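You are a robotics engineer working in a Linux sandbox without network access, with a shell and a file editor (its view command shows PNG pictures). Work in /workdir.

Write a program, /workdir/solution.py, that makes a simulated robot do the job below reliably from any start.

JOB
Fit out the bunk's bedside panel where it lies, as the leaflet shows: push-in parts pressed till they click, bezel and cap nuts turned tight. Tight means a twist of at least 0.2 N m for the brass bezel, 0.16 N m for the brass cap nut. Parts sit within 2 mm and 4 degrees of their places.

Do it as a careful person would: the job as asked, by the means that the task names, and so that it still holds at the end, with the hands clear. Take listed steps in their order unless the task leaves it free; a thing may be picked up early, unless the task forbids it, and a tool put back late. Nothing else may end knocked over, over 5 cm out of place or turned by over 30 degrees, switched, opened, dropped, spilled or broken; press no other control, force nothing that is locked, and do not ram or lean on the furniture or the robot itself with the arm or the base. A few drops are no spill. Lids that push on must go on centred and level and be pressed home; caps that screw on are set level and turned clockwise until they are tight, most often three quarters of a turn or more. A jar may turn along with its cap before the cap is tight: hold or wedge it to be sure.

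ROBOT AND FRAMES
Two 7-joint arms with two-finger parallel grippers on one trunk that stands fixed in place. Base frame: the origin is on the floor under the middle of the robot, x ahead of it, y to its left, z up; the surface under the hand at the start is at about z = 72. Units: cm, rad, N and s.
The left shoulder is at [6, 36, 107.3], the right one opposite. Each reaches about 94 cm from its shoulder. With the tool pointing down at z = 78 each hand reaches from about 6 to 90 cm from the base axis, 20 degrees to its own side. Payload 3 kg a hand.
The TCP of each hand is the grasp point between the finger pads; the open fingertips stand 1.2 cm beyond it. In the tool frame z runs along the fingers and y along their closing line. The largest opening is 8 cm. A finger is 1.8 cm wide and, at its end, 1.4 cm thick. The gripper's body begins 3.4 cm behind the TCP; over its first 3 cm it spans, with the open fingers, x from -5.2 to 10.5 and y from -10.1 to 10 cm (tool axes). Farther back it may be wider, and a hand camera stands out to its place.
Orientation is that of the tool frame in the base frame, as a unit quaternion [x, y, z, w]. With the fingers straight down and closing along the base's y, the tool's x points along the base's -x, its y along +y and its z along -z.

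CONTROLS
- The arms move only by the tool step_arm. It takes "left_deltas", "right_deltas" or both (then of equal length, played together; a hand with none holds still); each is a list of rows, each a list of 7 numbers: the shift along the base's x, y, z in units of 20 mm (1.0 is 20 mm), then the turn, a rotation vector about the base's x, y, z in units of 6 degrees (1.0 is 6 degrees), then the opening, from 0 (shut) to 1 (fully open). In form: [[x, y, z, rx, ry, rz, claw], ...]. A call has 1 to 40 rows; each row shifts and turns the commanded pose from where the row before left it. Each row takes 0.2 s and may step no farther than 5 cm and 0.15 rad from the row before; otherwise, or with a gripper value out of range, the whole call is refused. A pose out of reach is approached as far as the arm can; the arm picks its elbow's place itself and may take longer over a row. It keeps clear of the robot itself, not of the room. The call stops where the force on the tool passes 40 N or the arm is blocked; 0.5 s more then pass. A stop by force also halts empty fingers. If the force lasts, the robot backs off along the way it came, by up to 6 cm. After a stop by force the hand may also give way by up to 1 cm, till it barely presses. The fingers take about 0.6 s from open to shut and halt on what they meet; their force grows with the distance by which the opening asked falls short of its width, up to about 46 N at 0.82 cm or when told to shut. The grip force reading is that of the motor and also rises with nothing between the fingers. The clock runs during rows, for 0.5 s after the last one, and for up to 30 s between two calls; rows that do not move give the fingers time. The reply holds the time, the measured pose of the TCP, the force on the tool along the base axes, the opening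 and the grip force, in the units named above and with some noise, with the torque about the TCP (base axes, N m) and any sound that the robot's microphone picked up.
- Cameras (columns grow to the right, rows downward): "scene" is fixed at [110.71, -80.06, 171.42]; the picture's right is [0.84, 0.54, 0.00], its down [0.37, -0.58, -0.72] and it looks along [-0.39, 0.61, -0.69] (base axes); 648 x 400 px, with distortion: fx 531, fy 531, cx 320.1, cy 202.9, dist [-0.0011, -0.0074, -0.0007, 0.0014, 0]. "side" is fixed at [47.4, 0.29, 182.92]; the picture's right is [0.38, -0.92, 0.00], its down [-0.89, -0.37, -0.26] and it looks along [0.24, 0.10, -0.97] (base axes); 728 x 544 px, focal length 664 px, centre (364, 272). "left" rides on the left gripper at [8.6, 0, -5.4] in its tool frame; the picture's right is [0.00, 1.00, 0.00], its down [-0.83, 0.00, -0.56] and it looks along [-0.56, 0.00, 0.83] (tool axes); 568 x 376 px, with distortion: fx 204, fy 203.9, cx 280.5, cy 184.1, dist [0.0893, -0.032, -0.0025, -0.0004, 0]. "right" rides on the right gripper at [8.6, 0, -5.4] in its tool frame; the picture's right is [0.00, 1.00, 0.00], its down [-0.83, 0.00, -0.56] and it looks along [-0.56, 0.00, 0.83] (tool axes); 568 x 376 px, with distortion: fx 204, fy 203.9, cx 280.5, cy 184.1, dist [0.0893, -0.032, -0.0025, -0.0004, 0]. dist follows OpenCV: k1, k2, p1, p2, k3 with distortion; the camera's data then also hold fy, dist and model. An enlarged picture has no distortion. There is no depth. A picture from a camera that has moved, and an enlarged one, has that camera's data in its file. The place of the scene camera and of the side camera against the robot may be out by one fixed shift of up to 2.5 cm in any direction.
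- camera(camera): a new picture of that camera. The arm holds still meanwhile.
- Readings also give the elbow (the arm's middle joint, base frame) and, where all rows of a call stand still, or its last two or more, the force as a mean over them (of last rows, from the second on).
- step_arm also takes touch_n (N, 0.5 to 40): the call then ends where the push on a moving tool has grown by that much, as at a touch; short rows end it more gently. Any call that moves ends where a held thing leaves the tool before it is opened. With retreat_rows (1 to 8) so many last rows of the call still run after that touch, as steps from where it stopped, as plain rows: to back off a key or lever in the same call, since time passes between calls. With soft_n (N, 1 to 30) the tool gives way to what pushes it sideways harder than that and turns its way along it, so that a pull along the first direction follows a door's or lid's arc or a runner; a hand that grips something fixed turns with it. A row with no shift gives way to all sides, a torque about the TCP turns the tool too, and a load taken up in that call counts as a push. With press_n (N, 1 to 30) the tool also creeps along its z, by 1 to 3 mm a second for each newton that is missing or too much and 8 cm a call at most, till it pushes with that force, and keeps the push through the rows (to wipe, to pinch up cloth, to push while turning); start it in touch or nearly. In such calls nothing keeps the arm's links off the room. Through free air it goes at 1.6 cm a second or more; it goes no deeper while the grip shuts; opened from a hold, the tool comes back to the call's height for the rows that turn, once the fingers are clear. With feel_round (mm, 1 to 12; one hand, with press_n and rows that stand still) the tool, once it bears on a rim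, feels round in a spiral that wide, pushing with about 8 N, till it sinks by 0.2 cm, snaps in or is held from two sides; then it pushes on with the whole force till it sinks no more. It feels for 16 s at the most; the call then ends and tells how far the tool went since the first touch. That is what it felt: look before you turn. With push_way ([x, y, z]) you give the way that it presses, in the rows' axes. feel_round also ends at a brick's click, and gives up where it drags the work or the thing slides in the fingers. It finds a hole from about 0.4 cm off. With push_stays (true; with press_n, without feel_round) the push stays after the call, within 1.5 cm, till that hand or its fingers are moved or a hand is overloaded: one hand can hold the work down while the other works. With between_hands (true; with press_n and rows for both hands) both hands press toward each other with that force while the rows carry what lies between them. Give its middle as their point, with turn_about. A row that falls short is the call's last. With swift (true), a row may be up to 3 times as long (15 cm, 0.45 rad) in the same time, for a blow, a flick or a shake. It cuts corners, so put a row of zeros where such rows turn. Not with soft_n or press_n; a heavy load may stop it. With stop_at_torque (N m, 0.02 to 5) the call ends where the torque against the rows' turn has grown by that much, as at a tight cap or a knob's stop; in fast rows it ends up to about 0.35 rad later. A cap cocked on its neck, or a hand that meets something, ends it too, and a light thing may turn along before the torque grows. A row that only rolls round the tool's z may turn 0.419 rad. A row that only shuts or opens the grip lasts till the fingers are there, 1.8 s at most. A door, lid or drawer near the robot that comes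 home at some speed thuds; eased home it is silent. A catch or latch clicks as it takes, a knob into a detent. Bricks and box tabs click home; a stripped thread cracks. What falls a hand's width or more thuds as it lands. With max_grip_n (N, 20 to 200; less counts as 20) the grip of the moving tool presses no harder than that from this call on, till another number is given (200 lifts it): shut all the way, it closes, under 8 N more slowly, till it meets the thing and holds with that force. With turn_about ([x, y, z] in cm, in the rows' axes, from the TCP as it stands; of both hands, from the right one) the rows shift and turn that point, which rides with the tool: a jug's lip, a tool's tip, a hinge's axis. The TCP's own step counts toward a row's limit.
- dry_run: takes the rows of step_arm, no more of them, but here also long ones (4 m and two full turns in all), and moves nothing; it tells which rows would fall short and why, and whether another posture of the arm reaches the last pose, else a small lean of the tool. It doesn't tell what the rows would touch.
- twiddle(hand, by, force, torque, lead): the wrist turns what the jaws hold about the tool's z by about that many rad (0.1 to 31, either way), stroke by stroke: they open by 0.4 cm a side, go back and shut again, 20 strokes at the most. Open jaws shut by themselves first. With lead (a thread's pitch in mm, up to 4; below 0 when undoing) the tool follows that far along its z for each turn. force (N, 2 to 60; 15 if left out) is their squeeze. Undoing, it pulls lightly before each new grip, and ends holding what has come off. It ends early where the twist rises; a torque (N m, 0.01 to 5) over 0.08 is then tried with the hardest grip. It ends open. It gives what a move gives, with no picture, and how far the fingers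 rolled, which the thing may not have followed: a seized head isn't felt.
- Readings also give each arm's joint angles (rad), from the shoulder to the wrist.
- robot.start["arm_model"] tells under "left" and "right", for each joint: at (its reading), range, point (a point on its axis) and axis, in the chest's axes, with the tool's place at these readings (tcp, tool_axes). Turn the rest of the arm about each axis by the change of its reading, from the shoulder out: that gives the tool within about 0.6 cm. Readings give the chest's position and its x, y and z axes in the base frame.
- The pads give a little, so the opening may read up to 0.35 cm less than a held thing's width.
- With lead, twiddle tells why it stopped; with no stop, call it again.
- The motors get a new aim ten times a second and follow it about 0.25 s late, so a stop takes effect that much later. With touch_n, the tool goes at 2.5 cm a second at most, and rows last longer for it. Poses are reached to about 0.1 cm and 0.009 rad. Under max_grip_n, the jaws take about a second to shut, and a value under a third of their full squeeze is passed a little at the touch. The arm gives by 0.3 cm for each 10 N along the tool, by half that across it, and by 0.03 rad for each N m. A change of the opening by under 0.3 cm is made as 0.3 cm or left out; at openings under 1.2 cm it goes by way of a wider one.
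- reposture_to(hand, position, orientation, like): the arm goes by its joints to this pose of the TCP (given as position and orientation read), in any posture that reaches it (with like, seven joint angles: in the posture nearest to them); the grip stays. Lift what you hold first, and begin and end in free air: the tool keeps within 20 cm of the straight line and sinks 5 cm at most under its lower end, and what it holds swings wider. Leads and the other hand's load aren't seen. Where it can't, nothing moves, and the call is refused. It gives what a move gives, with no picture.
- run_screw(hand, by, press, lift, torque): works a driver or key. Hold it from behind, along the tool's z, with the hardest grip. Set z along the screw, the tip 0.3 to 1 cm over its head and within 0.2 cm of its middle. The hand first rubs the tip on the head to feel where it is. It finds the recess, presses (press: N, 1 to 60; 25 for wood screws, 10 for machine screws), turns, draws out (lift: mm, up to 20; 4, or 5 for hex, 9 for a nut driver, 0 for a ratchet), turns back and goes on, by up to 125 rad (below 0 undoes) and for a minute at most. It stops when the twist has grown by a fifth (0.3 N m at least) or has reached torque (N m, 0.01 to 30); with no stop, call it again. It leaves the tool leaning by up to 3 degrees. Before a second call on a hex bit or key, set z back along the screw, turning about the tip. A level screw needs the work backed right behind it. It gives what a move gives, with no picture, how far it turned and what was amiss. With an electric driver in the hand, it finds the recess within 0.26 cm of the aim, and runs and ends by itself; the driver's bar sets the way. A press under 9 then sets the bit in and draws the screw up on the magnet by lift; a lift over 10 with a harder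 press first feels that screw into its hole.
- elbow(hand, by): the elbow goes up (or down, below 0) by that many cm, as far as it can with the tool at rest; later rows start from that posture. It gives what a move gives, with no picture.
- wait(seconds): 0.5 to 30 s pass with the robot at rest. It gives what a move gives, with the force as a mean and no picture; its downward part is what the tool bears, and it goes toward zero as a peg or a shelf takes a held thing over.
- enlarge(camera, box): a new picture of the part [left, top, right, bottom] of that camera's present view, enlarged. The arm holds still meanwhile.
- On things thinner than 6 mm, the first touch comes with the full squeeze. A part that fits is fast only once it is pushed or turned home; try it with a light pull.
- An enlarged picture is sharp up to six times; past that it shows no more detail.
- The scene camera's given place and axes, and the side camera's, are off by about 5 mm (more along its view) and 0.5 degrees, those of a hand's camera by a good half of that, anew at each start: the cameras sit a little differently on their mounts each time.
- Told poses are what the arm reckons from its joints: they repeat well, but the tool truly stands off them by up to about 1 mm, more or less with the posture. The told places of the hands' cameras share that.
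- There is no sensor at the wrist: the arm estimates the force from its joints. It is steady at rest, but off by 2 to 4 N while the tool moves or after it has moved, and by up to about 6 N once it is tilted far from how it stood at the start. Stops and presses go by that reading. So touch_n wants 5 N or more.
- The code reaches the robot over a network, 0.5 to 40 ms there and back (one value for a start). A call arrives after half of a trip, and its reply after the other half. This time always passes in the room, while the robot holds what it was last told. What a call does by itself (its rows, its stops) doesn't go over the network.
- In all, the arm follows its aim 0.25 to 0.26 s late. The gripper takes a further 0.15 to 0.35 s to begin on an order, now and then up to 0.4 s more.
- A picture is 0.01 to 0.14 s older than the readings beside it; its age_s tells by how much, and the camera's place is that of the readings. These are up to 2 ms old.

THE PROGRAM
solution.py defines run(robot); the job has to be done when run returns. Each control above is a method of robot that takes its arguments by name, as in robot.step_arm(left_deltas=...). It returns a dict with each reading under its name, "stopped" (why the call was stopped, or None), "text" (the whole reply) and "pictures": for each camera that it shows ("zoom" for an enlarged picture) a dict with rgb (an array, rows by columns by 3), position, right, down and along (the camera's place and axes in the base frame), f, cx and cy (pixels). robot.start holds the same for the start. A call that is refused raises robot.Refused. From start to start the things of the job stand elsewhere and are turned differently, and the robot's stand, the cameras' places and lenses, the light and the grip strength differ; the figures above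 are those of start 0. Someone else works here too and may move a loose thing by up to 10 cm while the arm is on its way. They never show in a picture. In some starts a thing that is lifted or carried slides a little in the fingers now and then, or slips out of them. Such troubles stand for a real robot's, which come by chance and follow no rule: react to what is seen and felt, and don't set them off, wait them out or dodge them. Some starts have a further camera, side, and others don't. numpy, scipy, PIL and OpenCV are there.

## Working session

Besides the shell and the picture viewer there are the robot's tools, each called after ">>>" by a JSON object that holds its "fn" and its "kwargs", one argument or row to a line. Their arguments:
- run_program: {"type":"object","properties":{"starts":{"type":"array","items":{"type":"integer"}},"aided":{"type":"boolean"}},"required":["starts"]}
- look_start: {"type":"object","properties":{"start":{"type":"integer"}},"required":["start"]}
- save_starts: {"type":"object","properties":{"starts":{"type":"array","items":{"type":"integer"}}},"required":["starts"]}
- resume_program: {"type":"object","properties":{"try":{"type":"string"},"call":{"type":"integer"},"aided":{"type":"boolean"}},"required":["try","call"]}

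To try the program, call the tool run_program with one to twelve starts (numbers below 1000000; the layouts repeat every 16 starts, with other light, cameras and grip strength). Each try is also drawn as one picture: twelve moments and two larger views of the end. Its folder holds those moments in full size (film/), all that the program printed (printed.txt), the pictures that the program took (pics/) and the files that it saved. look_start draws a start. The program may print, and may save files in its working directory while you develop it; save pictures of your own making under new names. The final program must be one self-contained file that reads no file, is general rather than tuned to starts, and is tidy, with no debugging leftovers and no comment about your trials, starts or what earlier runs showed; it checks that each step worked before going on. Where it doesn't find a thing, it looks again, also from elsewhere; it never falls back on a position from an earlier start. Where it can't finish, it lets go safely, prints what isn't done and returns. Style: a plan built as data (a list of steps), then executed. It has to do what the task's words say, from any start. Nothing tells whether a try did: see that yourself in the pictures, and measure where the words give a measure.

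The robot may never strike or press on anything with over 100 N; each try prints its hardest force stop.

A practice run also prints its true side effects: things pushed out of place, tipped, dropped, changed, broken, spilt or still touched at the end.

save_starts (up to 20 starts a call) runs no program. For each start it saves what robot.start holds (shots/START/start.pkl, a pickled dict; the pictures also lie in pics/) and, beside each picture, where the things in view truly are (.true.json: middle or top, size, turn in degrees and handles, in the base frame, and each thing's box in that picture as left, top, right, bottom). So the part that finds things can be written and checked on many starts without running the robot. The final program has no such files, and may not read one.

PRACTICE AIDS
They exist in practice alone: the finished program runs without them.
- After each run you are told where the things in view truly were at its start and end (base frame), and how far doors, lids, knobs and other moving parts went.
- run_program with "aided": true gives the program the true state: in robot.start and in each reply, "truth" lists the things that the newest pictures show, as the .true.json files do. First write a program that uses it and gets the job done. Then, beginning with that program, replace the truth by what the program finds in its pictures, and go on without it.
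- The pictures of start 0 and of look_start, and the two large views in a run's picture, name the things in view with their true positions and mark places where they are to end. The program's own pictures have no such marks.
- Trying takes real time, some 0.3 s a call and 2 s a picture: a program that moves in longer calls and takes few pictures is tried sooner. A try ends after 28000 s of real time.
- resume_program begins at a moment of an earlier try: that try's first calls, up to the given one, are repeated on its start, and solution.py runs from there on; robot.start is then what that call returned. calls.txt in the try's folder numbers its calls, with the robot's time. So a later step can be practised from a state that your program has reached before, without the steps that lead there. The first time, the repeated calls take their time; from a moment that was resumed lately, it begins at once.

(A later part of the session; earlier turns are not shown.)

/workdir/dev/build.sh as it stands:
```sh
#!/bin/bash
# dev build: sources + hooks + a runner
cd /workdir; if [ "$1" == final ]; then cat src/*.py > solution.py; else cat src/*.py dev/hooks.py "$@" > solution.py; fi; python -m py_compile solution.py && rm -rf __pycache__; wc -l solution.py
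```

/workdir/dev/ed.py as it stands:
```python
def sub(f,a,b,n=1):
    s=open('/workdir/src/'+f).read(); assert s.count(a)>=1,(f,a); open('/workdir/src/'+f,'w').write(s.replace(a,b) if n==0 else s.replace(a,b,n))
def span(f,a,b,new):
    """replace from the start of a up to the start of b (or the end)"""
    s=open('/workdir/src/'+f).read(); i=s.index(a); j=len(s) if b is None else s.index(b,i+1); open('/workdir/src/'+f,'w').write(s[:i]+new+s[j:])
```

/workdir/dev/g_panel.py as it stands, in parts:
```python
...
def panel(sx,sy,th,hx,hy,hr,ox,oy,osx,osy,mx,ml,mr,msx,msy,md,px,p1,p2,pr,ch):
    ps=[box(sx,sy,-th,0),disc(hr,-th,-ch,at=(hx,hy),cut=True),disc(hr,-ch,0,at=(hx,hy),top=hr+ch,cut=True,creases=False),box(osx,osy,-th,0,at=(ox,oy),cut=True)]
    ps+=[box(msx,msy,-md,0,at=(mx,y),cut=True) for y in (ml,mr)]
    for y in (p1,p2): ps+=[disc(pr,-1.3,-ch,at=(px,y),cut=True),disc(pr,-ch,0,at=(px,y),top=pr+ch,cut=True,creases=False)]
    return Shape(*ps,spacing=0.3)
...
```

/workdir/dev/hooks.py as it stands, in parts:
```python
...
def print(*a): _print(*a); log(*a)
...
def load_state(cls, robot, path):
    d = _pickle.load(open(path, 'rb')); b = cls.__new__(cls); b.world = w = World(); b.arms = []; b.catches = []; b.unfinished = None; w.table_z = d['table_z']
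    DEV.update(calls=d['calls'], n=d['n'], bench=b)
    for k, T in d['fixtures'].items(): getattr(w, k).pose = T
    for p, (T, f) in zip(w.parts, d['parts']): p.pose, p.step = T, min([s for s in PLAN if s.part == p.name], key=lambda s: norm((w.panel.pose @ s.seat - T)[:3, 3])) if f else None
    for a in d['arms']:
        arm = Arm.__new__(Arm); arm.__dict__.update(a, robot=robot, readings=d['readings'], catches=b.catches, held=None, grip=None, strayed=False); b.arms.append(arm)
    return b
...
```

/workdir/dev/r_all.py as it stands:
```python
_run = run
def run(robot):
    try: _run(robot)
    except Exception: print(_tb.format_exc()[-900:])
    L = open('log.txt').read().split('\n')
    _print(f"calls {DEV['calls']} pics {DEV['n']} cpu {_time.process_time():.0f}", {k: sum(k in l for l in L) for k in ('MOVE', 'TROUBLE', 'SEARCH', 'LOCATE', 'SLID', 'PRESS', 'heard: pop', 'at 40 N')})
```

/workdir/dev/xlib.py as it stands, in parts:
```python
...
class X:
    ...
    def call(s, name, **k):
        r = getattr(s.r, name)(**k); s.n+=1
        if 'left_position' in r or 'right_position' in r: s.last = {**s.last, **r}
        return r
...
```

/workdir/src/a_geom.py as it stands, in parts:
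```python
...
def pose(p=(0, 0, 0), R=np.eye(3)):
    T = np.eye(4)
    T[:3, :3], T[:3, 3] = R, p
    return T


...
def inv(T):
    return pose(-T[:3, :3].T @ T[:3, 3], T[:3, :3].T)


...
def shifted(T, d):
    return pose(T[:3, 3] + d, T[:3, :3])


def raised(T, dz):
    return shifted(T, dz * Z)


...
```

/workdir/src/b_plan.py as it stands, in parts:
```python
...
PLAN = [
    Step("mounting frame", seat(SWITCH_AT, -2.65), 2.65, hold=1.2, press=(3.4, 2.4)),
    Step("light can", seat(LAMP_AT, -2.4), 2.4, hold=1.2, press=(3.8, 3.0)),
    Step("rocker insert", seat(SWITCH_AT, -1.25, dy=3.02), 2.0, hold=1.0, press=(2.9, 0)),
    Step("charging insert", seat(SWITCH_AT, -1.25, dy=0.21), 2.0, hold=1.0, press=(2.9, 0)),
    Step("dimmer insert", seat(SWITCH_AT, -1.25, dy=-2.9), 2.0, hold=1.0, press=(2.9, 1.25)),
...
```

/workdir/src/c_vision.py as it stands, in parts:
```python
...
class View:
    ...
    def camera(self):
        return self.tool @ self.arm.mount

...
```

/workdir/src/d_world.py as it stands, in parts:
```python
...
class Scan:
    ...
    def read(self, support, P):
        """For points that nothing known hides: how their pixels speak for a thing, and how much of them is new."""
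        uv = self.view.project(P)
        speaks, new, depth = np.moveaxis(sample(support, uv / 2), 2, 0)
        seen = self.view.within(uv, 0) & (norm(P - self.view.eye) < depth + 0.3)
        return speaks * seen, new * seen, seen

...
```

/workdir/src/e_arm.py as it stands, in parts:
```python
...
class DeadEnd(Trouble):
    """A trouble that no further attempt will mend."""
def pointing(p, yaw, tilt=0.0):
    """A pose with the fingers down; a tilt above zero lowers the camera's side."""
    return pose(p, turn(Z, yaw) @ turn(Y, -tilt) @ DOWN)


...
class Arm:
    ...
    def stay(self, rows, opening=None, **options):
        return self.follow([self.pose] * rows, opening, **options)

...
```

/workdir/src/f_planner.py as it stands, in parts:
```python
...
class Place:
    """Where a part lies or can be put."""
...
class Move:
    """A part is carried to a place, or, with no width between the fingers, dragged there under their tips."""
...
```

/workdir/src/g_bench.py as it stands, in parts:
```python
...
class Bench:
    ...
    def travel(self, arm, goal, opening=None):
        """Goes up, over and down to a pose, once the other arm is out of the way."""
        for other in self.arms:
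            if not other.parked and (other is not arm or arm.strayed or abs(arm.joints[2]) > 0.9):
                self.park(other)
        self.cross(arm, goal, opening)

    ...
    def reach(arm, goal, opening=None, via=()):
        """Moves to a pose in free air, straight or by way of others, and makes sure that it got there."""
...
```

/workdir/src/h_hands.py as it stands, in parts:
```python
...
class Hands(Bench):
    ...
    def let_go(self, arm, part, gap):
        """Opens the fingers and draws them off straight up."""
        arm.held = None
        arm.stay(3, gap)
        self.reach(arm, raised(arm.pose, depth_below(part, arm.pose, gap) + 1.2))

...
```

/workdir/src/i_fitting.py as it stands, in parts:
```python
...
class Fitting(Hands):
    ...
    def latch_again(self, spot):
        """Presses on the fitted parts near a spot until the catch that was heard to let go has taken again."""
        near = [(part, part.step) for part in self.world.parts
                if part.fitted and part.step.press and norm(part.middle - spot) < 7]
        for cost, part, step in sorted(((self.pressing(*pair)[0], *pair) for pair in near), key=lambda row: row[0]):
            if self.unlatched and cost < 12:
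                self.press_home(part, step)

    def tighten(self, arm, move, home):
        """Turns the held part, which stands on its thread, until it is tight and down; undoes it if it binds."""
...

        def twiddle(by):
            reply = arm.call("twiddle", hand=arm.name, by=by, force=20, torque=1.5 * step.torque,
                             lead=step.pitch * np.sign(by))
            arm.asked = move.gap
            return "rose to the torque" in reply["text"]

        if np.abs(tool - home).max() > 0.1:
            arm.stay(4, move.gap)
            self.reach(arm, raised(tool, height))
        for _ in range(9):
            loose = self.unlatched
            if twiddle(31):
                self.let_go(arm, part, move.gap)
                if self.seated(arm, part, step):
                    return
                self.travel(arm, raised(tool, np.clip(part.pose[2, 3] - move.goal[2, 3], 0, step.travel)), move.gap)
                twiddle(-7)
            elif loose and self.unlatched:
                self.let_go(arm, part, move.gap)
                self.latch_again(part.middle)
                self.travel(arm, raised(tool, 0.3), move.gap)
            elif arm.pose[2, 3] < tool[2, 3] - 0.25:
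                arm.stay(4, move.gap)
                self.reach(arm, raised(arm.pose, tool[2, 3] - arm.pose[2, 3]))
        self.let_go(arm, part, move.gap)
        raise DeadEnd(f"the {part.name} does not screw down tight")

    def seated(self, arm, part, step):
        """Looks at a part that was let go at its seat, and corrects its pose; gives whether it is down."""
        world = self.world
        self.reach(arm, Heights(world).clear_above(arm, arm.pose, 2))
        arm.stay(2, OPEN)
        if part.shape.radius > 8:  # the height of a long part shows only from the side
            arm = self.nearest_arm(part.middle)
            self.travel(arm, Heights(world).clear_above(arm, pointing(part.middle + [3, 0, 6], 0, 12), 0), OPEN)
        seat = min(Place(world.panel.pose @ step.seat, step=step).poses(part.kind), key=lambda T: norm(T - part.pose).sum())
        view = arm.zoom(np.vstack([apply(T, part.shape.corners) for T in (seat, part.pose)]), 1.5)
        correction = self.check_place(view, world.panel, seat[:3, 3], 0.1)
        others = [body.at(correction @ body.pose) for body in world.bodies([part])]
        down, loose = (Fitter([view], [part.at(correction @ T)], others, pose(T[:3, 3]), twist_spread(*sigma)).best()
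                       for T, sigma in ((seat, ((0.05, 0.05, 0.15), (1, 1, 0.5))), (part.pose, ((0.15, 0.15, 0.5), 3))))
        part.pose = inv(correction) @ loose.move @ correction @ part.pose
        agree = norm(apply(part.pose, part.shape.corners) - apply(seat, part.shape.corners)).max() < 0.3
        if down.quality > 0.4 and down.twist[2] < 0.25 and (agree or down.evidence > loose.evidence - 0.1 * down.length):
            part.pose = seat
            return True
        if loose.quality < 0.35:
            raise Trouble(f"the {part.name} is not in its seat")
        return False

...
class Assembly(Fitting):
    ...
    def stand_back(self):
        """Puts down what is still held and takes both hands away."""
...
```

>>> {"fn": "run_program", "kwargs": {
  "starts": [100,101,102,103,104,105,106,107,108,109,110,111]
}}

```text
start 100: the program ran to its end; ended at 1592 s after 693 calls; force stops 0; side effects: none; picture: runs/040_start100/film.png
truly, at the start (base frame, cm): opal lens middle [65.0, 32.4, 72.6], turned -151.0 degrees; ledge board middle [83.4, 38.5, 74.9], turned -90.0 degrees; book bar middle [56.2, 3.2, 72.5], turned -94.0 degrees; light can middle [55.3, 35.4, 73.9], turned 91.0 degrees; lamp module middle [54.7, 24.8, 73.4], turned -133.0 degrees; brass bezel middle [70.0, 54.1, 73.5], turned -57.0 degrees; mounting frame middle [80.2, -41.1, 73.7], turned 83.0 degrees; rocker insert middle [62.1, -30.0, 72.8], turned 47.0 degrees; charging insert middle [70.4, -43.3, 73.0], turned -5.0 degrees; dimmer insert middle [60.4, -35.7, 73.2], turned 107.0 degrees; switch cover middle [70.5, -21.4, 72.6], turned 3.0 degrees; dimmer knob middle [71.6, -29.5, 72.8], turned -53.0 degrees; left ledge bracket middle [75.9,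 43.5, 76.7], turned -90.0 degrees; brass cap nut middle [57.3, -14.2, 72.9], turned 9.0 degrees; right ledge bracket middle [75.9, 33.5, 76.7], turned -90.0 degrees; brass cap nut middle [69.9, -14.9, 72.9], turned 32.0 degrees
truly, at the end (base frame, cm): opal lens middle [77.0, 17.1, 77.5], turned -32.0 degrees; ledge board middle [63.2, 11.6, 77.6], turned -90.0 degrees; book bar middle [67.1, 11.6, 80.6], turned -90.0 degrees; light can middle [76.9, 17.1, 74.6], turned -28.0 degrees; lamp module middle [76.9, 17.1, 76.1], turned 76.0 degrees; brass bezel middle [76.9, 17.1, 76.9], turned -100.0 degrees; mounting frame middle [77.4, -2.4, 74.2], turned -90.0 degrees; rocker insert middle [77.4, 0.6, 75.4], turned -90.0 degrees; charging insert middle [77.4, -2.2, 75.4], turned -90.0 degrees; dimmer insert middle [77.4, -5.3, 75.9], turned -90.0 degrees; switch cover middle [77.4, -2.4, 75.7], turned -90.0 degrees; dimmer knob middle [77.4, -5.3, 77.6], turned -16.0 degrees; left ledge bracket middle [65.2, 21.6, 78.0], turned -90.0 degrees; brass cap nut middle [67.2, 21.6, 82.0], turned -59.0 degrees; right ledge bracket middle [65.2, 1.6, 78.0], turned -90.0 degrees; brass cap nut middle [67.2, 1.6, 82.0], turned 110.0 degrees
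The panel is fitted out.

start 101: the program ran to its end; ended at 1623 s after 703 calls; force stops 0; side effects: none; picture: runs/040_start101/film.png
truly, at the start (base frame, cm): opal lens middle [61.5, 20.7, 72.6], turned -71.0 degrees; ledge board middle [83.4, 23.5, 74.9], turned -90.0 degrees; book bar middle [56.4, -12.3, 72.5], turned -96.0 degrees; light can middle [92.1, 17.8, 73.9], turned 33.0 degrees; lamp module middle [69.6, 38.2, 73.4], turned 156.0 degrees; brass bezel middle [82.3, 40.3, 73.5], turned 65.0 degrees; mounting frame middle [56.8, -41.1, 73.7], turned -88.0 degrees; rocker insert middle [65.3, -50.6, 72.8], turned 87.0 degrees; charging insert middle [72.5, -33.0, 73.0], turned 62.0 degrees; dimmer insert middle [59.9, -52.3, 73.2], turned 75.0 degrees; switch cover middle [74.4, -58.2, 72.6], turned 39.0 degrees; dimmer knob middle [75.1, -48.5, 72.8], turned 147.0 degrees; left ledge bracket middle [75.9, 28.5, 76.7], turned -90.0 degrees; brass cap nut middle [69.7, -38.4, 72.9], turned 77.0 degrees; right ledge bracket middle [75.9, 18.5, 76.7], turned -90.0 degrees; brass cap nut middle [90.9, -38.2, 72.9], turned 171.0 degrees
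truly, at the end (base frame, cm): opal lens middle [76.9, 1.9, 77.4], turned -130.0 degrees; ledge board middle [63.2, -3.4, 77.6], turned -90.0 degrees; book bar middle [67.2, -3.6, 80.6], turned -90.0 degrees; light can middle [77.0, 2.0, 74.6], turned 159.0 degrees; lamp module middle [77.0, 2.0, 76.1], turned 29.0 degrees; brass bezel middle [77.0, 2.0, 76.9], turned 128.0 degrees; mounting frame middle [77.5, -17.5, 74.2], turned -90.0 degrees; rocker insert middle [77.5, -14.5, 75.4], turned -90.0 degrees; charging insert middle [77.5, -17.3, 75.4], turned -90.0 degrees; dimmer insert middle [77.5, -20.4, 75.9], turned -90.0 degrees; switch cover middle [77.5, -17.5, 75.7], turned -90.0 degrees; dimmer knob middle [77.5, -20.4, 77.6], turned -173.0 degrees; left ledge bracket middle [65.3, 6.5, 78.0], turned -90.0 degrees; brass cap nut middle [67.3, 6.4, 82.0], turned 82.0 degrees; right ledge bracket middle [65.2, -13.5, 78.0], turned -90.0 degrees; brass cap nut middle [67.2, -13.5, 82.0], turned 45.0 degrees
The panel is fitted out.

start 102: the program ran to its end; ended at 1969 s after 851 calls; force stops 0; side effects: none; picture: runs/040_start102/film.png
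truly, at the start (base frame, cm): opal lens middle [64.3, 16.3, 72.6], turned 153.0 degrees; ledge board middle [83.4, 18.5, 74.9], turned -90.0 degrees; book bar middle [55.2, -10.4, 72.5], turned -86.0 degrees; light can middle [54.2, 8.3, 73.9], turned -56.0 degrees; lamp module middle [65.6, 29.3, 73.4], turned -40.0 degrees; brass bezel middle [57.7, 27.6, 73.5], turned -98.0 degrees; mounting frame middle [63.1, -41.9, 73.7], turned -68.0 degrees; rocker insert middle [89.5, -56.0, 72.8], turned -111.0 degrees; charging insert middle [56.0, -42.2, 73.0], turned 77.0 degrees; dimmer insert middle [86.6, -25.6, 73.2], turned 62.0 degrees; switch cover middle [72.7, -43.8, 72.6], turned -100.0 degrees; dimmer knob middle [56.3, -49.0, 72.8], turned -178.0 degrees; left ledge bracket middle [75.9, 23.5, 76.7], turned -90.0 degrees; brass cap nut middle [89.0, -41.0, 72.9], turned -131.0 degrees; right ledge bracket middle [75.9, 13.5, 76.7], turned -90.0 degrees; brass cap nut middle [60.8, -66.4, 72.9], turned -38.0 degrees
truly, at the end (base frame, cm): opal lens middle [77.0, -2.9, 77.4], turned 107.0 degrees; ledge board middle [63.3, -8.4, 77.6], turned -90.0 degrees; book bar middle [67.2, -8.4, 80.6], turned -90.0 degrees; light can middle [77.0, -2.9, 74.6], turned -49.0 degrees; lamp module middle [77.0, -2.9, 76.1], turned 35.0 degrees; brass bezel middle [77.0, -2.9, 76.9], turned 72.0 degrees; mounting frame middle [77.5, -22.4, 74.2], turned -90.0 degrees; rocker insert middle [77.5, -19.4, 75.4], turned -90.0 degrees; charging insert middle [77.5, -22.2, 75.4], turned -90.0 degrees; dimmer insert middle [77.5, -25.3, 75.9], turned -90.0 degrees; switch cover middle [77.5, -22.4, 75.7], turned -90.0 degrees; dimmer knob middle [77.5, -25.3, 77.6],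 turned -177.0 degrees; left ledge bracket middle [65.3, 1.6, 78.0], turned -90.0 degrees; brass cap nut middle [67.3, -18.4, 82.0], turned 67.0 degrees; right ledge bracket middle [65.3, -18.4, 78.0], turned -90.0 degrees; brass cap nut middle [67.3, 1.6, 82.0], turned -60.0 degrees
The panel is fitted out.

start 103: the program ran to its end; ended at 1667 s after 729 calls; force stops 2, the hardest at 40 N; side effects: none; picture: runs/040_start103/film.png
truly, at the start (base frame, cm): opal lens middle [90.5, 35.6, 72.6], turned -49.0 degrees; ledge board middle [83.4, 38.5, 74.9], turned -90.0 degrees; book bar middle [56.3, 9.1, 72.5], turned -92.0 degrees; light can middle [61.7, 50.2, 73.9], turned -112.0 degrees; lamp module middle [56.4, 24.5, 73.4], turned -96.0 degrees; brass bezel middle [62.0, 34.3, 73.5], turned -172.0 degrees; mounting frame middle [59.0, -43.2, 73.7], turned 33.0 degrees; rocker insert middle [57.9, -23.0, 72.8], turned -9.0 degrees; charging insert middle [70.1, -38.4, 73.0], turned 12.0 degrees; dimmer insert middle [60.2, -33.4, 73.2], turned -153.0 degrees; switch cover middle [78.8, -39.0, 72.6], turned -90.0 degrees; dimmer knob middle [62.9, -25.7, 72.8], turned 148.0 degrees; left ledge bracket middle [75.9, 43.5, 76.7], turned -90.0 degrees; brass cap nut middle [56.2, -11.7, 72.9], turned 126.0 degrees; right ledge bracket middle [75.9, 33.5, 76.7], turned -90.0 degrees; brass cap nut middle [63.2, -20.6, 72.9], turned 144.0 degrees
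truly, at the end (base frame, cm): opal lens middle [77.1, 17.1, 77.4], turned -168.0 degrees; ledge board middle [63.3, 11.6, 77.6], turned -90.0 degrees; book bar middle [67.3, 11.6, 80.6], turned -90.0 degrees; light can middle [77.1, 17.1, 74.6], turned -124.0 degrees; lamp module middle [77.1, 17.1, 76.1], turned 151.0 degrees; brass bezel middle [77.1, 17.1, 76.9], turned 175.0 degrees; mounting frame middle [77.6, -2.5, 74.2], turned -90.0 degrees; rocker insert middle [77.6, 0.5, 75.4], turned -90.0 degrees; charging insert middle [77.6, -2.3, 75.4], turned -90.0 degrees; dimmer insert middle [77.6, -5.4, 75.9], turned -90.0 degrees; switch cover middle [77.6, -2.5, 75.7], turned -90.0 degrees; dimmer knob middle [77.6, -5.4, 77.6], turned -107.0 degrees; left ledge bracket middle [65.3, 21.5, 78.0], turned -90.0 degrees; brass cap nut middle [67.3, 21.5, 82.0], turned -30.0 degrees; right ledge bracket middle [65.3, 1.5, 78.0], turned -90.0 degrees; brass cap nut middle [67.3, 1.5, 82.0], turned -117.0 degrees
The panel is fitted out.

start 104: the program ran to its end; ended at 2072 s after 894 calls; force stops 0; side effects: none; picture: runs/040_start104/film.png
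truly, at the start (base frame, cm): opal lens middle [67.4, 41.2, 72.6], turned -117.0 degrees; ledge board middle [83.4, 33.5, 74.9], turned -90.0 degrees; book bar middle [56.2, 14.3, 72.5], turned 84.0 degrees; light can middle [62.6, 33.2, 73.9], turned -91.0 degrees; lamp module middle [62.7, 49.6, 73.4], turned 60.0 degrees; brass bezel middle [93.4, 41.1, 73.5], turned 11.0 degrees; mounting frame middle [57.0, -29.1, 73.7], turned -100.0 degrees; rocker insert middle [69.6, -33.0, 72.8], turned -86.0 degrees; charging insert middle [57.1, -16.3, 73.0], turned -80.0 degrees; dimmer insert middle [86.5, -23.0, 73.2], turned -137.0 degrees; switch cover middle [71.8, -47.3, 72.6], turned 106.0 degrees; dimmer knob middle [63.5, -35.9, 72.8], turned -129.0 degrees; left ledge bracket middle [75.9, 38.5, 76.7], turned -90.0 degrees; brass cap nut middle [69.0, -21.9, 72.9], turned -124.0 degrees; right ledge bracket middle [75.9, 28.5, 76.7], turned -90.0 degrees; brass cap nut middle [92.5, -34.2, 72.9], turned -155.0 degrees
truly, at the end (base frame, cm): opal lens middle [77.0, 11.9, 77.4], turned 98.0 degrees; ledge board middle [63.2, 6.7, 77.6], turned -90.0 degrees; book bar middle [67.2, 6.6, 80.6], turned 90.0 degrees; light can middle [76.9, 12.0, 74.6], turned 124.0 degrees; lamp module middle [77.0, 12.0, 76.1], turned -75.0 degrees; brass bezel middle [76.9, 12.0, 76.9], turned -55.0 degrees; mounting frame middle [77.5, -7.4, 74.2], turned -90.0 degrees; rocker insert middle [77.5, -4.4, 75.4], turned -90.0 degrees; charging insert middle [77.5, -7.2, 75.4], turned 90.0 degrees; dimmer insert middle [77.5, -10.3, 75.9], turned -90.0 degrees; switch cover middle [77.5, -7.4, 75.7], turned -90.0 degrees; dimmer knob middle [77.5, -10.3, 77.6], turned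 -143.0 degrees; left ledge bracket middle [65.2, 16.5, 78.0], turned -90.0 degrees; brass cap nut middle [67.2, 16.5, 82.0], turned 135.0 degrees; right ledge bracket middle [65.2, -3.5, 78.0], turned -90.0 degrees; brass cap nut middle [67.2, -3.5, 82.0], turned -71.0 degrees
The panel is fitted out.

start 105: the program ran to its end; ended at 1629 s after 716 calls; force stops 1, the hardest at 40 N; side effects: none; picture: runs/040_start105/film.png
truly, at the start (base frame, cm): opal lens middle [91.7, 24.6, 72.6], turned -176.0 degrees; ledge board middle [83.4, 23.5, 74.9], turned -90.0 degrees; book bar middle [55.1, -6.4, 72.5], turned -102.0 degrees; light can middle [78.7, 40.5, 73.9], turned -103.0 degrees; lamp module middle [62.1, 27.1, 73.4], turned 116.0 degrees; brass bezel middle [65.0, 36.9, 73.5], turned -101.0 degrees; mounting frame middle [56.6, -35.1, 73.7], turned -91.0 degrees; rocker insert middle [75.9, -60.5, 72.8], turned -18.0 degrees; charging insert middle [92.9, -36.1, 73.0], turned -144.0 degrees; dimmer insert middle [83.7, -53.4, 73.2], turned -38.0 degrees; switch cover middle [65.0, -39.5, 72.6], turned -94.0 degrees; dimmer knob middle [75.0, -50.3, 72.8], turned -61.0 degrees; left ledge bracket middle [75.9, 28.5, 76.7], turned -90.0 degrees; brass cap nut middle [73.7, -45.2, 72.9], turned -99.0 degrees; right ledge bracket middle [75.9, 18.5, 76.7], turned -90.0 degrees; brass cap nut middle [65.0, -29.9, 72.9], turned 68.0 degrees
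truly, at the end (base frame, cm): opal lens middle [77.1, 1.9, 77.4], turned -179.0 degrees; ledge board middle [63.3, -3.4, 77.6], turned -90.0 degrees; book bar middle [67.2, -3.5, 80.6], turned -90.0 degrees; light can middle [77.1, 2.0, 74.6], turned 13.0 degrees; lamp module middle [77.1, 2.0, 76.1], turned -48.0 degrees; brass bezel middle [77.1, 2.0, 76.9], turned 68.0 degrees; mounting frame middle [77.5, -17.5, 74.2], turned -90.0 degrees; rocker insert middle [77.5, -14.5, 75.4], turned -91.0 degrees; charging insert middle [77.5, -17.3, 75.4], turned -90.0 degrees; dimmer insert middle [77.4, -20.4, 75.9], turned -90.0 degrees; switch cover middle [77.5, -17.5, 75.7], turned -90.0 degrees; dimmer knob middle [77.4, -20.4, 77.6], turned 16.0 degrees; left ledge bracket middle [65.3, 6.6, 78.0], turned -90.0 degrees; brass cap nut middle [67.3, 6.5, 82.0], turned 103.0 degrees; right ledge bracket middle [65.2, -13.4, 78.0], turned -90.0 degrees; brass cap nut middle [67.2, -13.5, 82.0], turned 144.0 degrees
The panel is fitted out.

start 106: the program ran to its end; ended at 1693 s after 750 calls; force stops 0; side effects: none; picture: runs/040_start106/film.png
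truly, at the start (base frame, cm): opal lens middle [55.6, 18.1, 72.6], turned -23.0 degrees; ledge board middle [83.4, 28.5, 74.9], turned -90.0 degrees; book bar middle [57.9, -6.8, 72.5], turned -91.0 degrees; light can middle [61.6, 28.5, 73.9], turned -26.0 degrees; lamp module middle [63.5, 19.7, 73.4], turned -92.0 degrees; brass bezel middle [74.9, 46.0, 73.5], turned 178.0 degrees; mounting frame middle [62.5, -56.4, 73.7], turned 35.0 degrees; rocker insert middle [74.1, -26.9, 72.8], turned 92.0 degrees; charging insert middle [55.8, -26.0, 73.0], turned 77.0 degrees; dimmer insert middle [88.9, -31.3, 73.2], turned 55.0 degrees; switch cover middle [63.3, -30.8, 72.6], turned -95.0 degrees; dimmer knob middle [78.6, -43.5, 72.8], turned -123.0 degrees; left ledge bracket middle [75.9, 33.5, 76.7], turned -90.0 degrees; brass cap nut middle [53.6, -50.5, 72.9], turned 4.0 degrees; right ledge bracket middle [75.9, 23.5, 76.7], turned -90.0 degrees; brass cap nut middle [77.5, -49.0, 72.9], turned -110.0 degrees
truly, at the end (base frame, cm): opal lens middle [76.8, 7.1, 77.4], turned -68.0 degrees; ledge board middle [63.2, 1.7, 77.6], turned -90.0 degrees; book bar middle [67.2, 1.5, 80.6], turned -90.0 degrees; light can middle [76.9, 7.0, 74.6], turned -43.0 degrees; lamp module middle [76.9, 7.0, 76.1], turned -17.0 degrees; brass bezel middle [76.9, 7.0, 76.9], turned -118.0 degrees; mounting frame middle [77.4, -12.5, 74.2], turned -90.0 degrees; rocker insert middle [77.4, -9.5, 75.4], turned -90.0 degrees; charging insert middle [77.4, -12.3, 75.4], turned -90.0 degrees; dimmer insert middle [77.4, -15.4, 75.9], turned -90.0 degrees; switch cover middle [77.4, -12.5, 75.7], turned -90.0 degrees; dimmer knob middle [77.4, -15.4, 77.6], turned -107.0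 degrees; left ledge bracket middle [65.2, 11.5, 78.0], turned -90.0 degrees; brass cap nut middle [67.2, -8.5, 82.0], turned 54.0 degrees; right ledge bracket middle [65.2, -8.5, 78.0], turned -90.0 degrees; brass cap nut middle [67.2, 11.5, 82.0], turned -53.0 degrees
The panel is fitted out.

start 107: the program ran to its end; ended at 1560 s after 721 calls; force stops 1, the hardest at 40 N; side effects: none; picture: runs/040_start107/film.png
truly, at the start (base frame, cm): opal lens middle [64.6, 19.3, 72.6], turned -106.0 degrees; ledge board middle [83.4, 28.5, 74.9], turned -90.0 degrees; book bar middle [56.9, 2.1, 72.5], turned -81.0 degrees; light can middle [56.5, 21.4, 73.9], turned 80.0 degrees; lamp module middle [66.2, 28.6, 73.4], turned -56.0 degrees; brass bezel middle [65.4, 43.2, 73.5], turned 24.0 degrees; mounting frame middle [59.6, -30.5, 73.7], turned -86.0 degrees; rocker insert middle [64.9, -56.6, 72.8], turned -16.0 degrees; charging insert middle [56.0, -47.9, 73.0], turned -21.0 degrees; dimmer insert middle [61.1, -40.8, 73.2], turned -97.0 degrees; switch cover middle [83.8, -47.5, 72.6], turned -41.0 degrees; dimmer knob middle [72.0, -48.9, 72.8], turned 174.0 degrees; left ledge bracket middle [75.9, 33.5, 76.7], turned -90.0 degrees; brass cap nut middle [57.8, -18.3, 72.9], turned -15.0 degrees; right ledge bracket middle [75.9, 23.5, 76.7], turned -90.0 degrees; brass cap nut middle [72.2, -43.6, 72.9], turned -16.0 degrees
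truly, at the end (base frame, cm): opal lens middle [77.1, 6.9, 77.4], turned -72.0 degrees; ledge board middle [63.3, 1.7, 77.6], turned -90.0 degrees; book bar middle [67.3, 1.5, 80.6], turned -90.0 degrees; light can middle [77.0, 6.9, 74.6], turned 26.0 degrees; lamp module middle [77.0, 6.9, 76.1], turned -11.0 degrees; brass bezel middle [77.0, 6.9, 76.9], turned 87.0 degrees; mounting frame middle [77.5, -12.5, 74.2], turned -90.0 degrees; rocker insert middle [77.5, -9.5, 75.4], turned -90.0 degrees; charging insert middle [77.5, -12.3, 75.4], turned -90.0 degrees; dimmer insert middle [77.5, -15.4, 75.9], turned -91.0 degrees; switch cover middle [77.5, -12.5, 75.7], turned -90.0 degrees; dimmer knob middle [77.5, -15.4, 77.6], turned 158.0 degrees; left ledge bracket middle [65.3, 11.5, 78.0], turned -90.0 degrees; brass cap nut middle [67.3, 11.5, 82.0], turned -85.0 degrees; right ledge bracket middle [65.2, -8.5, 78.0], turned -90.0 degrees; brass cap nut middle [67.2, -8.5, 82.0], turned 20.0 degrees
The panel is fitted out.

start 108: the program ran to its end; ended at 1749 s after 748 calls; force stops 0; side effects: none; picture: runs/040_start108/film.png
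truly, at the start (base frame, cm): opal lens middle [78.8, 44.6, 72.6], turned 3.0 degrees; ledge board middle [83.4, 28.5, 74.9], turned -90.0 degrees; book bar middle [56.8, 8.0, 72.5], turned -87.0 degrees; light can middle [62.5, 26.9, 73.9], turned -85.0 degrees; lamp module middle [58.7, 38.7, 73.4], turned -78.0 degrees; brass bezel middle [67.1, 42.9, 73.5], turned -180.0 degrees; mounting frame middle [60.3, -31.3, 73.7], turned -79.0 degrees; rocker insert middle [66.0, -50.9, 72.8], turned 55.0 degrees; charging insert middle [88.5, -45.8, 73.0], turned 96.0 degrees; dimmer insert middle [74.6, -53.4, 73.2], turned 40.0 degrees; switch cover middle [64.5, -43.2, 72.6], turned 14.0 degrees; dimmer knob middle [54.3, -25.5, 72.8], turned -5.0 degrees; left ledge bracket middle [75.9, 33.5, 76.7], turned -90.0 degrees; brass cap nut middle [90.1, -36.6, 72.9], turned -39.0 degrees; right ledge bracket middle [75.9, 23.5, 76.7], turned -90.0 degrees; brass cap nut middle [53.9, -18.3, 72.9], turned 45.0 degrees
truly, at the end (base frame, cm): opal lens middle [77.1, 7.0, 77.4], turned 94.0 degrees; ledge board middle [63.2, 1.6, 77.6], turned -90.0 degrees; book bar middle [67.2, 1.6, 80.6], turned -90.0 degrees; light can middle [77.0, 7.0, 74.6], turned 50.0 degrees; lamp module middle [77.0, 7.0, 76.1], turned 46.0 degrees; brass bezel middle [77.0, 7.0, 76.9], turned -20.0 degrees; mounting frame middle [77.4, -12.5, 74.2], turned -90.0 degrees; rocker insert middle [77.4, -9.5, 75.4], turned -90.0 degrees; charging insert middle [77.4, -12.3, 75.4], turned -90.0 degrees; dimmer insert middle [77.4, -15.4, 75.9], turned 90.0 degrees; switch cover middle [77.4, -12.5, 75.7], turned -90.0 degrees; dimmer knob middle [77.4, -15.4, 77.6], turned 86.0 degrees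; left ledge bracket middle [65.2, 11.5, 78.0], turned -90.0 degrees; brass cap nut middle [67.2, -8.5, 82.0], turned 147.0 degrees; right ledge bracket middle [65.2, -8.5, 78.0], turned -90.0 degrees; brass cap nut middle [67.2, 11.5, 82.0], turned 81.0 degrees
The panel is fitted out.

start 109: the program ran to its end; ended at 1565 s after 687 calls; force stops 0; side effects: none; picture: runs/040_start109/film.png
truly, at the start (base frame, cm): opal lens middle [60.3, 45.2, 72.6], turned 104.0 degrees; ledge board middle [83.4, 28.5, 74.9], turned -90.0 degrees; book bar middle [55.8, -7.3, 72.5], turned -101.0 degrees; light can middle [56.3, 14.1, 73.9], turned -85.0 degrees; lamp module middle [66.5, 25.2, 73.4], turned 121.0 degrees; brass bezel middle [57.5, 24.6, 73.5], turned -71.0 degrees; mounting frame middle [56.3, -27.6, 73.7], turned -92.0 degrees; rocker insert middle [75.1, -42.6, 72.8], turned 62.0 degrees; charging insert middle [81.6, -49.4, 73.0], turned 178.0 degrees; dimmer insert middle [57.7, -50.1, 73.2], turned -31.0 degrees; switch cover middle [91.4, -30.0, 72.6], turned 178.0 degrees; dimmer knob middle [56.9, -40.6, 72.8], turned 3.0 degrees; left ledge bracket middle [75.9, 33.5, 76.7], turned -90.0 degrees; brass cap nut middle [64.7, -47.9, 72.9], turned 44.0 degrees; right ledge bracket middle [75.9, 23.5, 76.7], turned -90.0 degrees; brass cap nut middle [72.9, -26.9, 72.9], turned 169.0 degrees
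truly, at the end (base frame, cm): opal lens middle [76.9, 7.0, 77.5], turned 147.0 degrees; ledge board middle [63.2, 1.7, 77.6], turned -90.0 degrees; book bar middle [67.1, 1.6, 80.6], turned -90.0 degrees; light can middle [76.9, 7.0, 74.6], turned -160.0 degrees; lamp module middle [76.9, 7.0, 76.1], turned 59.0 degrees; brass bezel middle [76.9, 7.0, 76.9], turned -117.0 degrees; mounting frame middle [77.4, -12.5, 74.2], turned -90.0 degrees; rocker insert middle [77.4, -9.5, 75.4], turned -90.0 degrees; charging insert middle [77.4, -12.3, 75.4], turned -90.0 degrees; dimmer insert middle [77.4, -15.4, 75.9], turned -90.0 degrees; switch cover middle [77.4, -12.5, 75.7], turned -90.0 degrees; dimmer knob middle [77.4, -15.4, 77.6], turned -102.0 degrees; left ledge bracket middle [65.2, 11.5, 78.0], turned -90.0 degrees; brass cap nut middle [67.2, -8.5, 82.0], turned -65.0 degrees; right ledge bracket middle [65.2, -8.5, 78.0], turned -90.0 degrees; brass cap nut middle [67.2, 11.5, 82.0], turned 175.0 degrees
The panel is fitted out.

start 110: the program ran to its end; ended at 1690 s after 632 calls; force stops 0; side effects: none; picture: runs/040_start110/film.png
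truly, at the start (base frame, cm): opal lens middle [92.6, 30.5, 72.6], turned -50.0 degrees; ledge board middle [83.4, 28.5, 74.9], turned -90.0 degrees; book bar middle [57.2, 1.7, 72.5], turned -97.0 degrees; light can middle [64.8, 21.2, 73.9], turned 124.0 degrees; lamp module middle [66.6, 31.2, 73.4], turned -135.0 degrees; brass bezel middle [58.1, 37.3, 73.5], turned 127.0 degrees; mounting frame middle [58.6, -28.7, 73.7], turned -60.0 degrees; rocker insert middle [55.4, -40.4, 72.8], turned 168.0 degrees; charging insert middle [87.1, -16.0, 73.0], turned 68.0 degrees; dimmer insert middle [63.3, -43.5, 73.2], turned -10.0 degrees; switch cover middle [71.4, -32.5, 72.6], turned -101.0 degrees; dimmer knob middle [82.0, -44.3, 72.8], turned 138.0 degrees; left ledge bracket middle [75.9, 33.5, 76.7], turned -90.0 degrees; brass cap nut middle [67.4, -49.3, 72.9], turned -171.0 degrees; right ledge bracket middle [75.9, 23.5, 76.7], turned -90.0 degrees; brass cap nut middle [59.2, -54.8, 72.9], turned -140.0 degrees
truly, at the end (base frame, cm): opal lens middle [77.0, 7.2, 77.4], turned -25.0 degrees; ledge board middle [63.3, 1.6, 77.6], turned -90.0 degrees; book bar middle [67.3, 1.5, 80.6], turned -90.0 degrees; light can middle [77.1, 7.1, 74.6], turned -9.0 degrees; lamp module middle [77.1, 7.1, 76.1], turned 71.0 degrees; brass bezel middle [77.1, 7.1, 76.9], turned 19.0 degrees; mounting frame middle [77.6, -12.5, 74.2], turned -90.0 degrees; rocker insert middle [77.6, -9.5, 75.4], turned -90.0 degrees; charging insert middle [77.6, -12.3, 75.4], turned -90.0 degrees; dimmer insert middle [77.6, -15.4, 75.9], turned -90.0 degrees; switch cover middle [77.6, -12.5, 75.7], turned -90.0 degrees; dimmer knob middle [77.6, -15.4, 77.6], turned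 109.0 degrees; left ledge bracket middle [65.3, 11.5, 78.0], turned -90.0 degrees; brass cap nut middle [67.3, 11.5, 82.0], turned 172.0 degrees; right ledge bracket middle [65.3, -8.5, 78.0], turned -90.0 degrees; brass cap nut middle [67.3, -8.5, 82.0], turned 152.0 degrees
Stopped, because the brass cap nut does not screw down tight. Not fitted: brass cap nut, peg, peg.

start 111: the program ran to its end; ended at 1659 s after 705 calls; force stops 0; side effects: none; picture: runs/040_start111/film.png
truly, at the start (base frame, cm): opal lens middle [60.8, 40.8, 72.6], turned 168.0 degrees; ledge board middle [83.4, 33.5, 74.9], turned -90.0 degrees; book bar middle [56.0, -2.7, 72.5], turned -82.0 degrees; light can middle [60.4, 51.9, 73.9], turned -115.0 degrees; lamp module middle [68.0, 39.9, 73.4], turned -25.0 degrees; brass bezel middle [59.1, 29.6, 73.5], turned 32.0 degrees; mounting frame middle [57.5, -28.3, 73.7], turned -170.0 degrees; rocker insert middle [56.6, -44.7, 72.8], turned 36.0 degrees; charging insert middle [70.0, -24.5, 73.0], turned -59.0 degrees; dimmer insert middle [58.5, -39.0, 73.2], turned 179.0 degrees; switch cover middle [90.7, -28.3, 72.6], turned 104.0 degrees; dimmer knob middle [53.3, -19.1, 72.8], turned 67.0 degrees; left ledge bracket middle [75.9, 38.5, 76.7], turned -90.0 degrees; brass cap nut middle [82.3, -37.1, 72.9], turned -91.0 degrees; right ledge bracket middle [75.9, 28.5, 76.7], turned -90.0 degrees; brass cap nut middle [74.8, -49.5, 72.9], turned 152.0 degrees
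truly, at the end (base frame, cm): opal lens middle [76.8, 12.0, 77.4], turned 73.0 degrees; ledge board middle [63.1, 6.6, 77.6], turned -90.0 degrees; book bar middle [67.1, 6.5, 80.6], turned -90.0 degrees; light can middle [76.9, 12.0, 74.6], turned 118.0 degrees; lamp module middle [76.9, 12.0, 76.1], turned 142.0 degrees; brass bezel middle [76.9, 12.0, 76.9], turned -117.0 degrees; rocker insert middle [77.4, -4.5, 75.4], turned -90.0 degrees; charging insert middle [77.4, -7.3, 75.4], turned -90.0 degrees; dimmer insert middle [77.4, -10.4, 75.9], turned -90.0 degrees; switch cover middle [77.4, -7.5, 75.7], turned -90.0 degrees; dimmer knob middle [77.4, -10.4, 77.6], turned -100.0 degrees; left ledge bracket middle [65.2, 16.5, 78.0], turned -90.0 degrees; brass cap nut middle [67.2, -3.5, 82.0], turned 108.0 degrees; right ledge bracket middle [65.2, -3.5, 78.0], turned -90.0 degrees; brass cap nut middle [67.2, 16.5, 82.0], turned 157.0 degrees; turned peg middle [65.7, -8.5, 77.1], turned 121.0 degrees
The panel is fitted out.
```

```bash
cd /workdir; grep -n -i "twiddle" runs/040_start110/calls.txt | cut -c1-170 | tail -22; tail -3 runs/040_start110/calls.txt | cut -c1-200; ls runs/040_start110/pics | grep png | tail -14 | tr '\n' ' '
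```

```text
442:442 795.7 s twiddle
443:443 860.7 s twiddle
444:444 885.6 s twiddle
594:594 1179.8 s twiddle
595:595 1243.5 s twiddle
596:596 1281.1 s twiddle
619:619 1376.5 s twiddle
620:620 1440.2 s twiddle
621:621 1495.2 s twiddle
622:622 1522.9 s twiddle
623:623 1551.9 s twiddle
624:624 1583.1 s twiddle
625:625 1620.5 s twiddle
626:626 1647.9 s twiddle
627:627 1683.5 s twiddle
630 1687.8 s step_arm
631 1688.5 s step_arm
632 1689.7 s step_arm
603_zoom.png 606_zoom.png 613_zoom.png 615_zoom.png 627_zoom.png 630_zoom.png 633_zoom.png 640_zoom.png 642_zoom.png 657_zoom.png 659_zoom.png 662_zoom.png 669_zoom.png 671_zoom.png 
```

```bash
cd /workdir && cat > solution.py <<'E'
from PIL import Image
def brief(r, h):
    extra = [l for l in r["text"].split("\n") if not l.split(":")[0].strip().startswith(("left_", "right_", "chest", "clock", "left joints", "right joints", "stops so far"))]
    print(r['clock'], r[h+'_position'], r[h+'_gripper_width'], r[h+'_contact_force'], r[h+'_wrist_torque'], r[h+'_joint angles'], '|'.join(extra)[:520])
def run(robot):
    s = robot.start
    h = min(('left', 'right'), key=lambda h: s[h + '_position'][2]); print(h, s[h+'_orientation'])
    brief(s, h)
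    for i in range(3): brief(robot.twiddle(hand=h, by=31, force=20, torque=0.24, lead=1.0), h)
    Image.fromarray(robot.camera(camera=h)['pictures'][h]['rgb']).save('hand.png')
E
grep -h "twid" runs/034_start*/log.txt | sed 's/.*M\[[^]]*\]//' | sed -E 's/[0-9]+(\.[0-9]+)?/N/g' | sort | uniq -c | cut -c1-420
```

```text
     34  fingers rolled: N|strokes: N
      1  fingers rolled: N|strokes: N|stopped: it has come off its thread and is still held
     23  fingers rolled: N|strokes: N|stopped: the twist at the wrist rose to the torque asked for
      5  heard: pop|fingers rolled: N|strokes: N|stopped: it has come off its thread and is still held
      5  heard: snap|fingers rolled: N|strokes: N
      1  heard: snap|fingers rolled: N|strokes: N|stopped: the twist at the wrist rose to the torque asked for
```

>>> {"fn": "resume_program", "kwargs": {
  "try": "040_start110",
  "call": 619
}}

```text
start 110: the program ran to its end; ended at 1520 s after 4 calls; force stops 0; side effects: none; picture: runs/041_start110/film.png
truly, at the start (base frame, cm): opal lens middle [92.6, 30.5, 72.6], turned -50.0 degrees; ledge board middle [83.4, 28.5, 74.9], turned -90.0 degrees; book bar middle [57.2, 1.7, 72.5], turned -97.0 degrees; light can middle [64.8, 21.2, 73.9], turned 124.0 degrees; lamp module middle [66.6, 31.2, 73.4], turned -135.0 degrees; brass bezel middle [58.1, 37.3, 73.5], turned 127.0 degrees; mounting frame middle [58.6, -28.7, 73.7], turned -60.0 degrees; rocker insert middle [55.4, -40.4, 72.8], turned 168.0 degrees; charging insert middle [87.1, -16.0, 73.0], turned 68.0 degrees; dimmer insert middle [63.3, -43.5, 73.2], turned -10.0 degrees; switch cover middle [71.4, -32.5, 72.6], turned -101.0 degrees; dimmer knob middle [82.0, -44.3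, 72.8], turned 138.0 degrees; left ledge bracket middle [75.9, 33.5, 76.7], turned -90.0 degrees; brass cap nut middle [67.4, -49.3, 72.9], turned -171.0 degrees; right ledge bracket middle [75.9, 23.5, 76.7], turned -90.0 degrees; brass cap nut middle [59.2, -54.8, 72.9], turned -140.0 degrees
truly, at the end (base frame, cm): opal lens middle [77.0, 7.1, 77.4], turned -25.0 degrees; ledge board middle [63.3, 1.6, 77.6], turned -90.0 degrees; book bar middle [67.3, 1.5, 80.6], turned -90.0 degrees; light can middle [77.1, 7.1, 74.6], turned -9.0 degrees; lamp module middle [77.1, 7.1, 76.1], turned 71.0 degrees; brass bezel middle [77.1, 7.1, 76.9], turned 19.0 degrees; mounting frame middle [77.6, -12.5, 74.2], turned -90.0 degrees; rocker insert middle [77.6, -9.5, 75.4], turned -90.0 degrees; charging insert middle [77.6, -12.3, 75.4], turned -90.0 degrees; dimmer insert middle [77.6, -15.4, 75.9], turned -90.0 degrees; switch cover middle [77.6, -12.5, 75.7], turned -90.0 degrees; dimmer knob middle [77.6, -15.4, 77.6], turned 109.0 degrees; left ledge bracket middle [65.3, 11.5, 78.0], turned -90.0 degrees; brass cap nut middle [67.3, 11.5, 82.0], turned 172.0 degrees; right ledge bracket middle [65.3, -8.5, 78.0], turned -90.0 degrees; brass cap nut middle [67.3, -8.5, 82.0], turned 148.0 degrees
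right [0.771, 0.637, 0.003, 0.002]
1376.5 [67.27, -8.48, 83.22] 3.82 [0.1, 1.4, 0.3] [-0.23, -0.06, -0.18] [0.695, 0.707, -0.304, 1.717, 0.283, 0.754, 2.012] fingers rolled: 17.977|strokes: 7
1440.2 [67.27, -8.53, 83.13] 3.82 [-1.5, 0.5, 0.9] [-0.21, -0.46, -0.07] [0.689, 0.71, -0.298, 1.712, 0.271, 0.757, 2.033] fingers rolled: 15.708|strokes: 6
1485.4 [67.24, -8.56, 83.08] 3.81 [0.1, -0.7, -1.0] [-0.12, -0.15, -0.24] [0.274, 0.691, 0.166, 1.717, -0.169, 0.745, -0.173] fingers rolled: 4.102|strokes: 5|stopped: the twist at the wrist rose to the torque asked for
1519.7 [67.28, -8.54, 83.11] 3.67 [-0.4, -0.8, -1.5] [0.01, -0.22, -0.06] [0.192, 0.705, 0.26, 1.712, -0.26, 0.757, -0.623] fingers rolled: 2.531|strokes: 5|stopped: the twist at the wrist rose to the torque asked for
```

```bash
cd /workdir && python - <<'E'
s=open('solution.py').read()
s=s[:s.index("    for i in range(3)")]+"    Image.fromarray(robot.enlarge(camera=h, box=[184, 130, 384, 300])['pictures']['zoom']['rgb']).save('hand.png')\n"
open('solution.py','w').write(s)
E
```

```text
(no output)
```

>>> {"fn": "resume_program", "kwargs": {
  "try": "040_start110",
  "call": 623
}}

```text
start 110: the program ran to its end; ended at 1552 s after 1 calls; force stops 0; side effects: bed nut right is still touched; picture: runs/042_start110/film.png
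truly, at the start (base frame, cm): opal lens middle [92.6, 30.5, 72.6], turned -50.0 degrees; ledge board middle [83.4, 28.5, 74.9], turned -90.0 degrees; book bar middle [57.2, 1.7, 72.5], turned -97.0 degrees; light can middle [64.8, 21.2, 73.9], turned 124.0 degrees; lamp module middle [66.6, 31.2, 73.4], turned -135.0 degrees; brass bezel middle [58.1, 37.3, 73.5], turned 127.0 degrees; mounting frame middle [58.6, -28.7, 73.7], turned -60.0 degrees; rocker insert middle [55.4, -40.4, 72.8], turned 168.0 degrees; charging insert middle [87.1, -16.0, 73.0], turned 68.0 degrees; dimmer insert middle [63.3, -43.5, 73.2], turned -10.0 degrees; switch cover middle [71.4, -32.5, 72.6], turned -101.0 degrees; dimmer knob middle [82.0, -44.3, 72.8], turned 138.0 degrees; left ledge bracket middle [75.9, 33.5, 76.7], turned -90.0 degrees; brass cap nut middle [67.4, -49.3, 72.9], turned -171.0 degrees; right ledge bracket middle [75.9, 23.5, 76.7], turned -90.0 degrees; brass cap nut middle [59.2, -54.8, 72.9], turned -140.0 degrees
truly, at the end (base frame, cm): opal lens middle [77.0, 7.2, 77.4], turned -25.0 degrees; ledge board middle [63.3, 1.6, 77.6], turned -90.0 degrees; book bar middle [67.3, 1.5, 80.6], turned -90.0 degrees; brass bezel middle [77.1, 7.1, 76.9], turned 19.0 degrees; rocker insert middle [77.6, -9.4, 75.4], turned -90.0 degrees; charging insert middle [77.6, -12.2, 75.4], turned -90.0 degrees; dimmer insert middle [77.6, -15.3, 75.9], turned -90.0 degrees; switch cover middle [77.6, -12.4, 75.7], turned -90.0 degrees; dimmer knob middle [77.6, -15.3, 77.6], turned 109.0 degrees; left ledge bracket middle [65.3, 11.6, 78.0], turned -90.0 degrees; brass cap nut middle [67.3, 11.6, 82.0], turned 172.0 degrees; right ledge bracket middle [65.3, -8.4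, 78.0], turned -90.0 degrees; brass cap nut middle [67.3, -8.4, 82.0], turned 152.0 degrees; turned peg middle [71.4, -41.8, 73.0], turned -36.0 degrees; turned peg middle [78.0, -50.9, 73.0], turned -52.0 degrees; bedside panel middle [72.1, -3.4, 74.1], turned -90.0 degrees
right [0.911, 0.412, 0.003, 0.002]
1551.9 [67.26, -8.48, 83.27] 2.37 [-0.4, -0.2, -1.0] [-0.04, -0.31, -0.22] [1.361, 1.325, -1.292, 1.63, 1.33, 1.279, 2.093] fingers rolled: 0.035|strokes: 5|stopped: the arm has no room for the strokes
```

```bash
cd /workdir/dev && python - <<'E'
from ed import *
span('i_fitting.py','''        def twiddle(by):''','''    def seated(self''','''        def twiddle(by):
            """Gives why the turning stopped, if it did."""
            reply = arm.call("twiddle", hand=arm.name, by=by, force=20, torque=1.5 * step.torque,
                             lead=step.pitch * np.sign(by))
            arm.asked = move.gap
            return "".join(re.findall(r"^stopped.*", reply["text"], re.MULTILINE))

        def come_back(top):
            self.travel(arm, raised(tool, np.clip(top, 0, step.travel)), move.gap)

        if np.abs(tool - home).max() > 0.1:
            arm.stay(4, move.gap)
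            self.reach(arm, raised(tool, height))
        for _ in range(12):
            loose, stop = self.unlatched, twiddle(31)
            height = arm.pose[2, 3] - tool[2, 3]
            if "rose to the torque" in stop:
                self.let_go(arm, part, move.gap)
                if self.seated(arm, part, step):
                    return
                come_back(part.pose[2, 3] - move.goal[2, 3])
                twiddle(-7)
            elif loose and self.unlatched:
                self.let_go(arm, part, move.gap)
                self.latch_again(part.middle)
                come_back(0.3)
            elif stop and "off its thread" not in stop:
                self.let_go(arm, part, move.gap)
                arm.strayed = True  # a fresh posture gives the wrist room again
                come_back(height)
            elif height < -0.25:
                arm.stay(4, move.gap)
                self.reach(arm, raised(arm.pose, -height))
        self.let_go(arm, part, move.gap)
        raise DeadEnd(f"the {part.name} does not screw down tight")

''')
sub('i_fitting.py','''        def come_back(top):
            self.travel(arm, raised(tool, np.clip(top, 0, step.travel)), move.gap)''','''        def come_back(above):
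            self.travel(arm, raised(tool, np.clip(above, 0, step.travel)), move.gap)''')
E
cat > r_tmp.py <<'E'
def run(robot):
    b = load_state(Assembly, robot, '/workdir/runs/037_start14/s15.state'); w = b.world
    arm = b.arms[1]; arm.call('wait', seconds=0.5); arm.parked = False; b.arms[0].parked = True
    part, step = w.loose('brass cap nut')[0], PLAN[15]
    goal = shifted(w.panel.pose @ step.seat, 0); goal[:2, 3] = arm.pose[:2, 3]
    tool = pointing(goal[:3, 3] + 1.9 * Z, 90); part.pose = goal
    move = Move(part, arm, inv(goal) @ tool, 2.5, 3.5, Place(goal, step=step), goal, 0)
    arm.held, arm.grip = part, inv(tool) @ goal
    b.tighten(arm, move, tool); b.stand_back()
E
cd .. && dev/build.sh dev/r_tmp.py dev/r_all.py
```

```text
2476 solution.py
```

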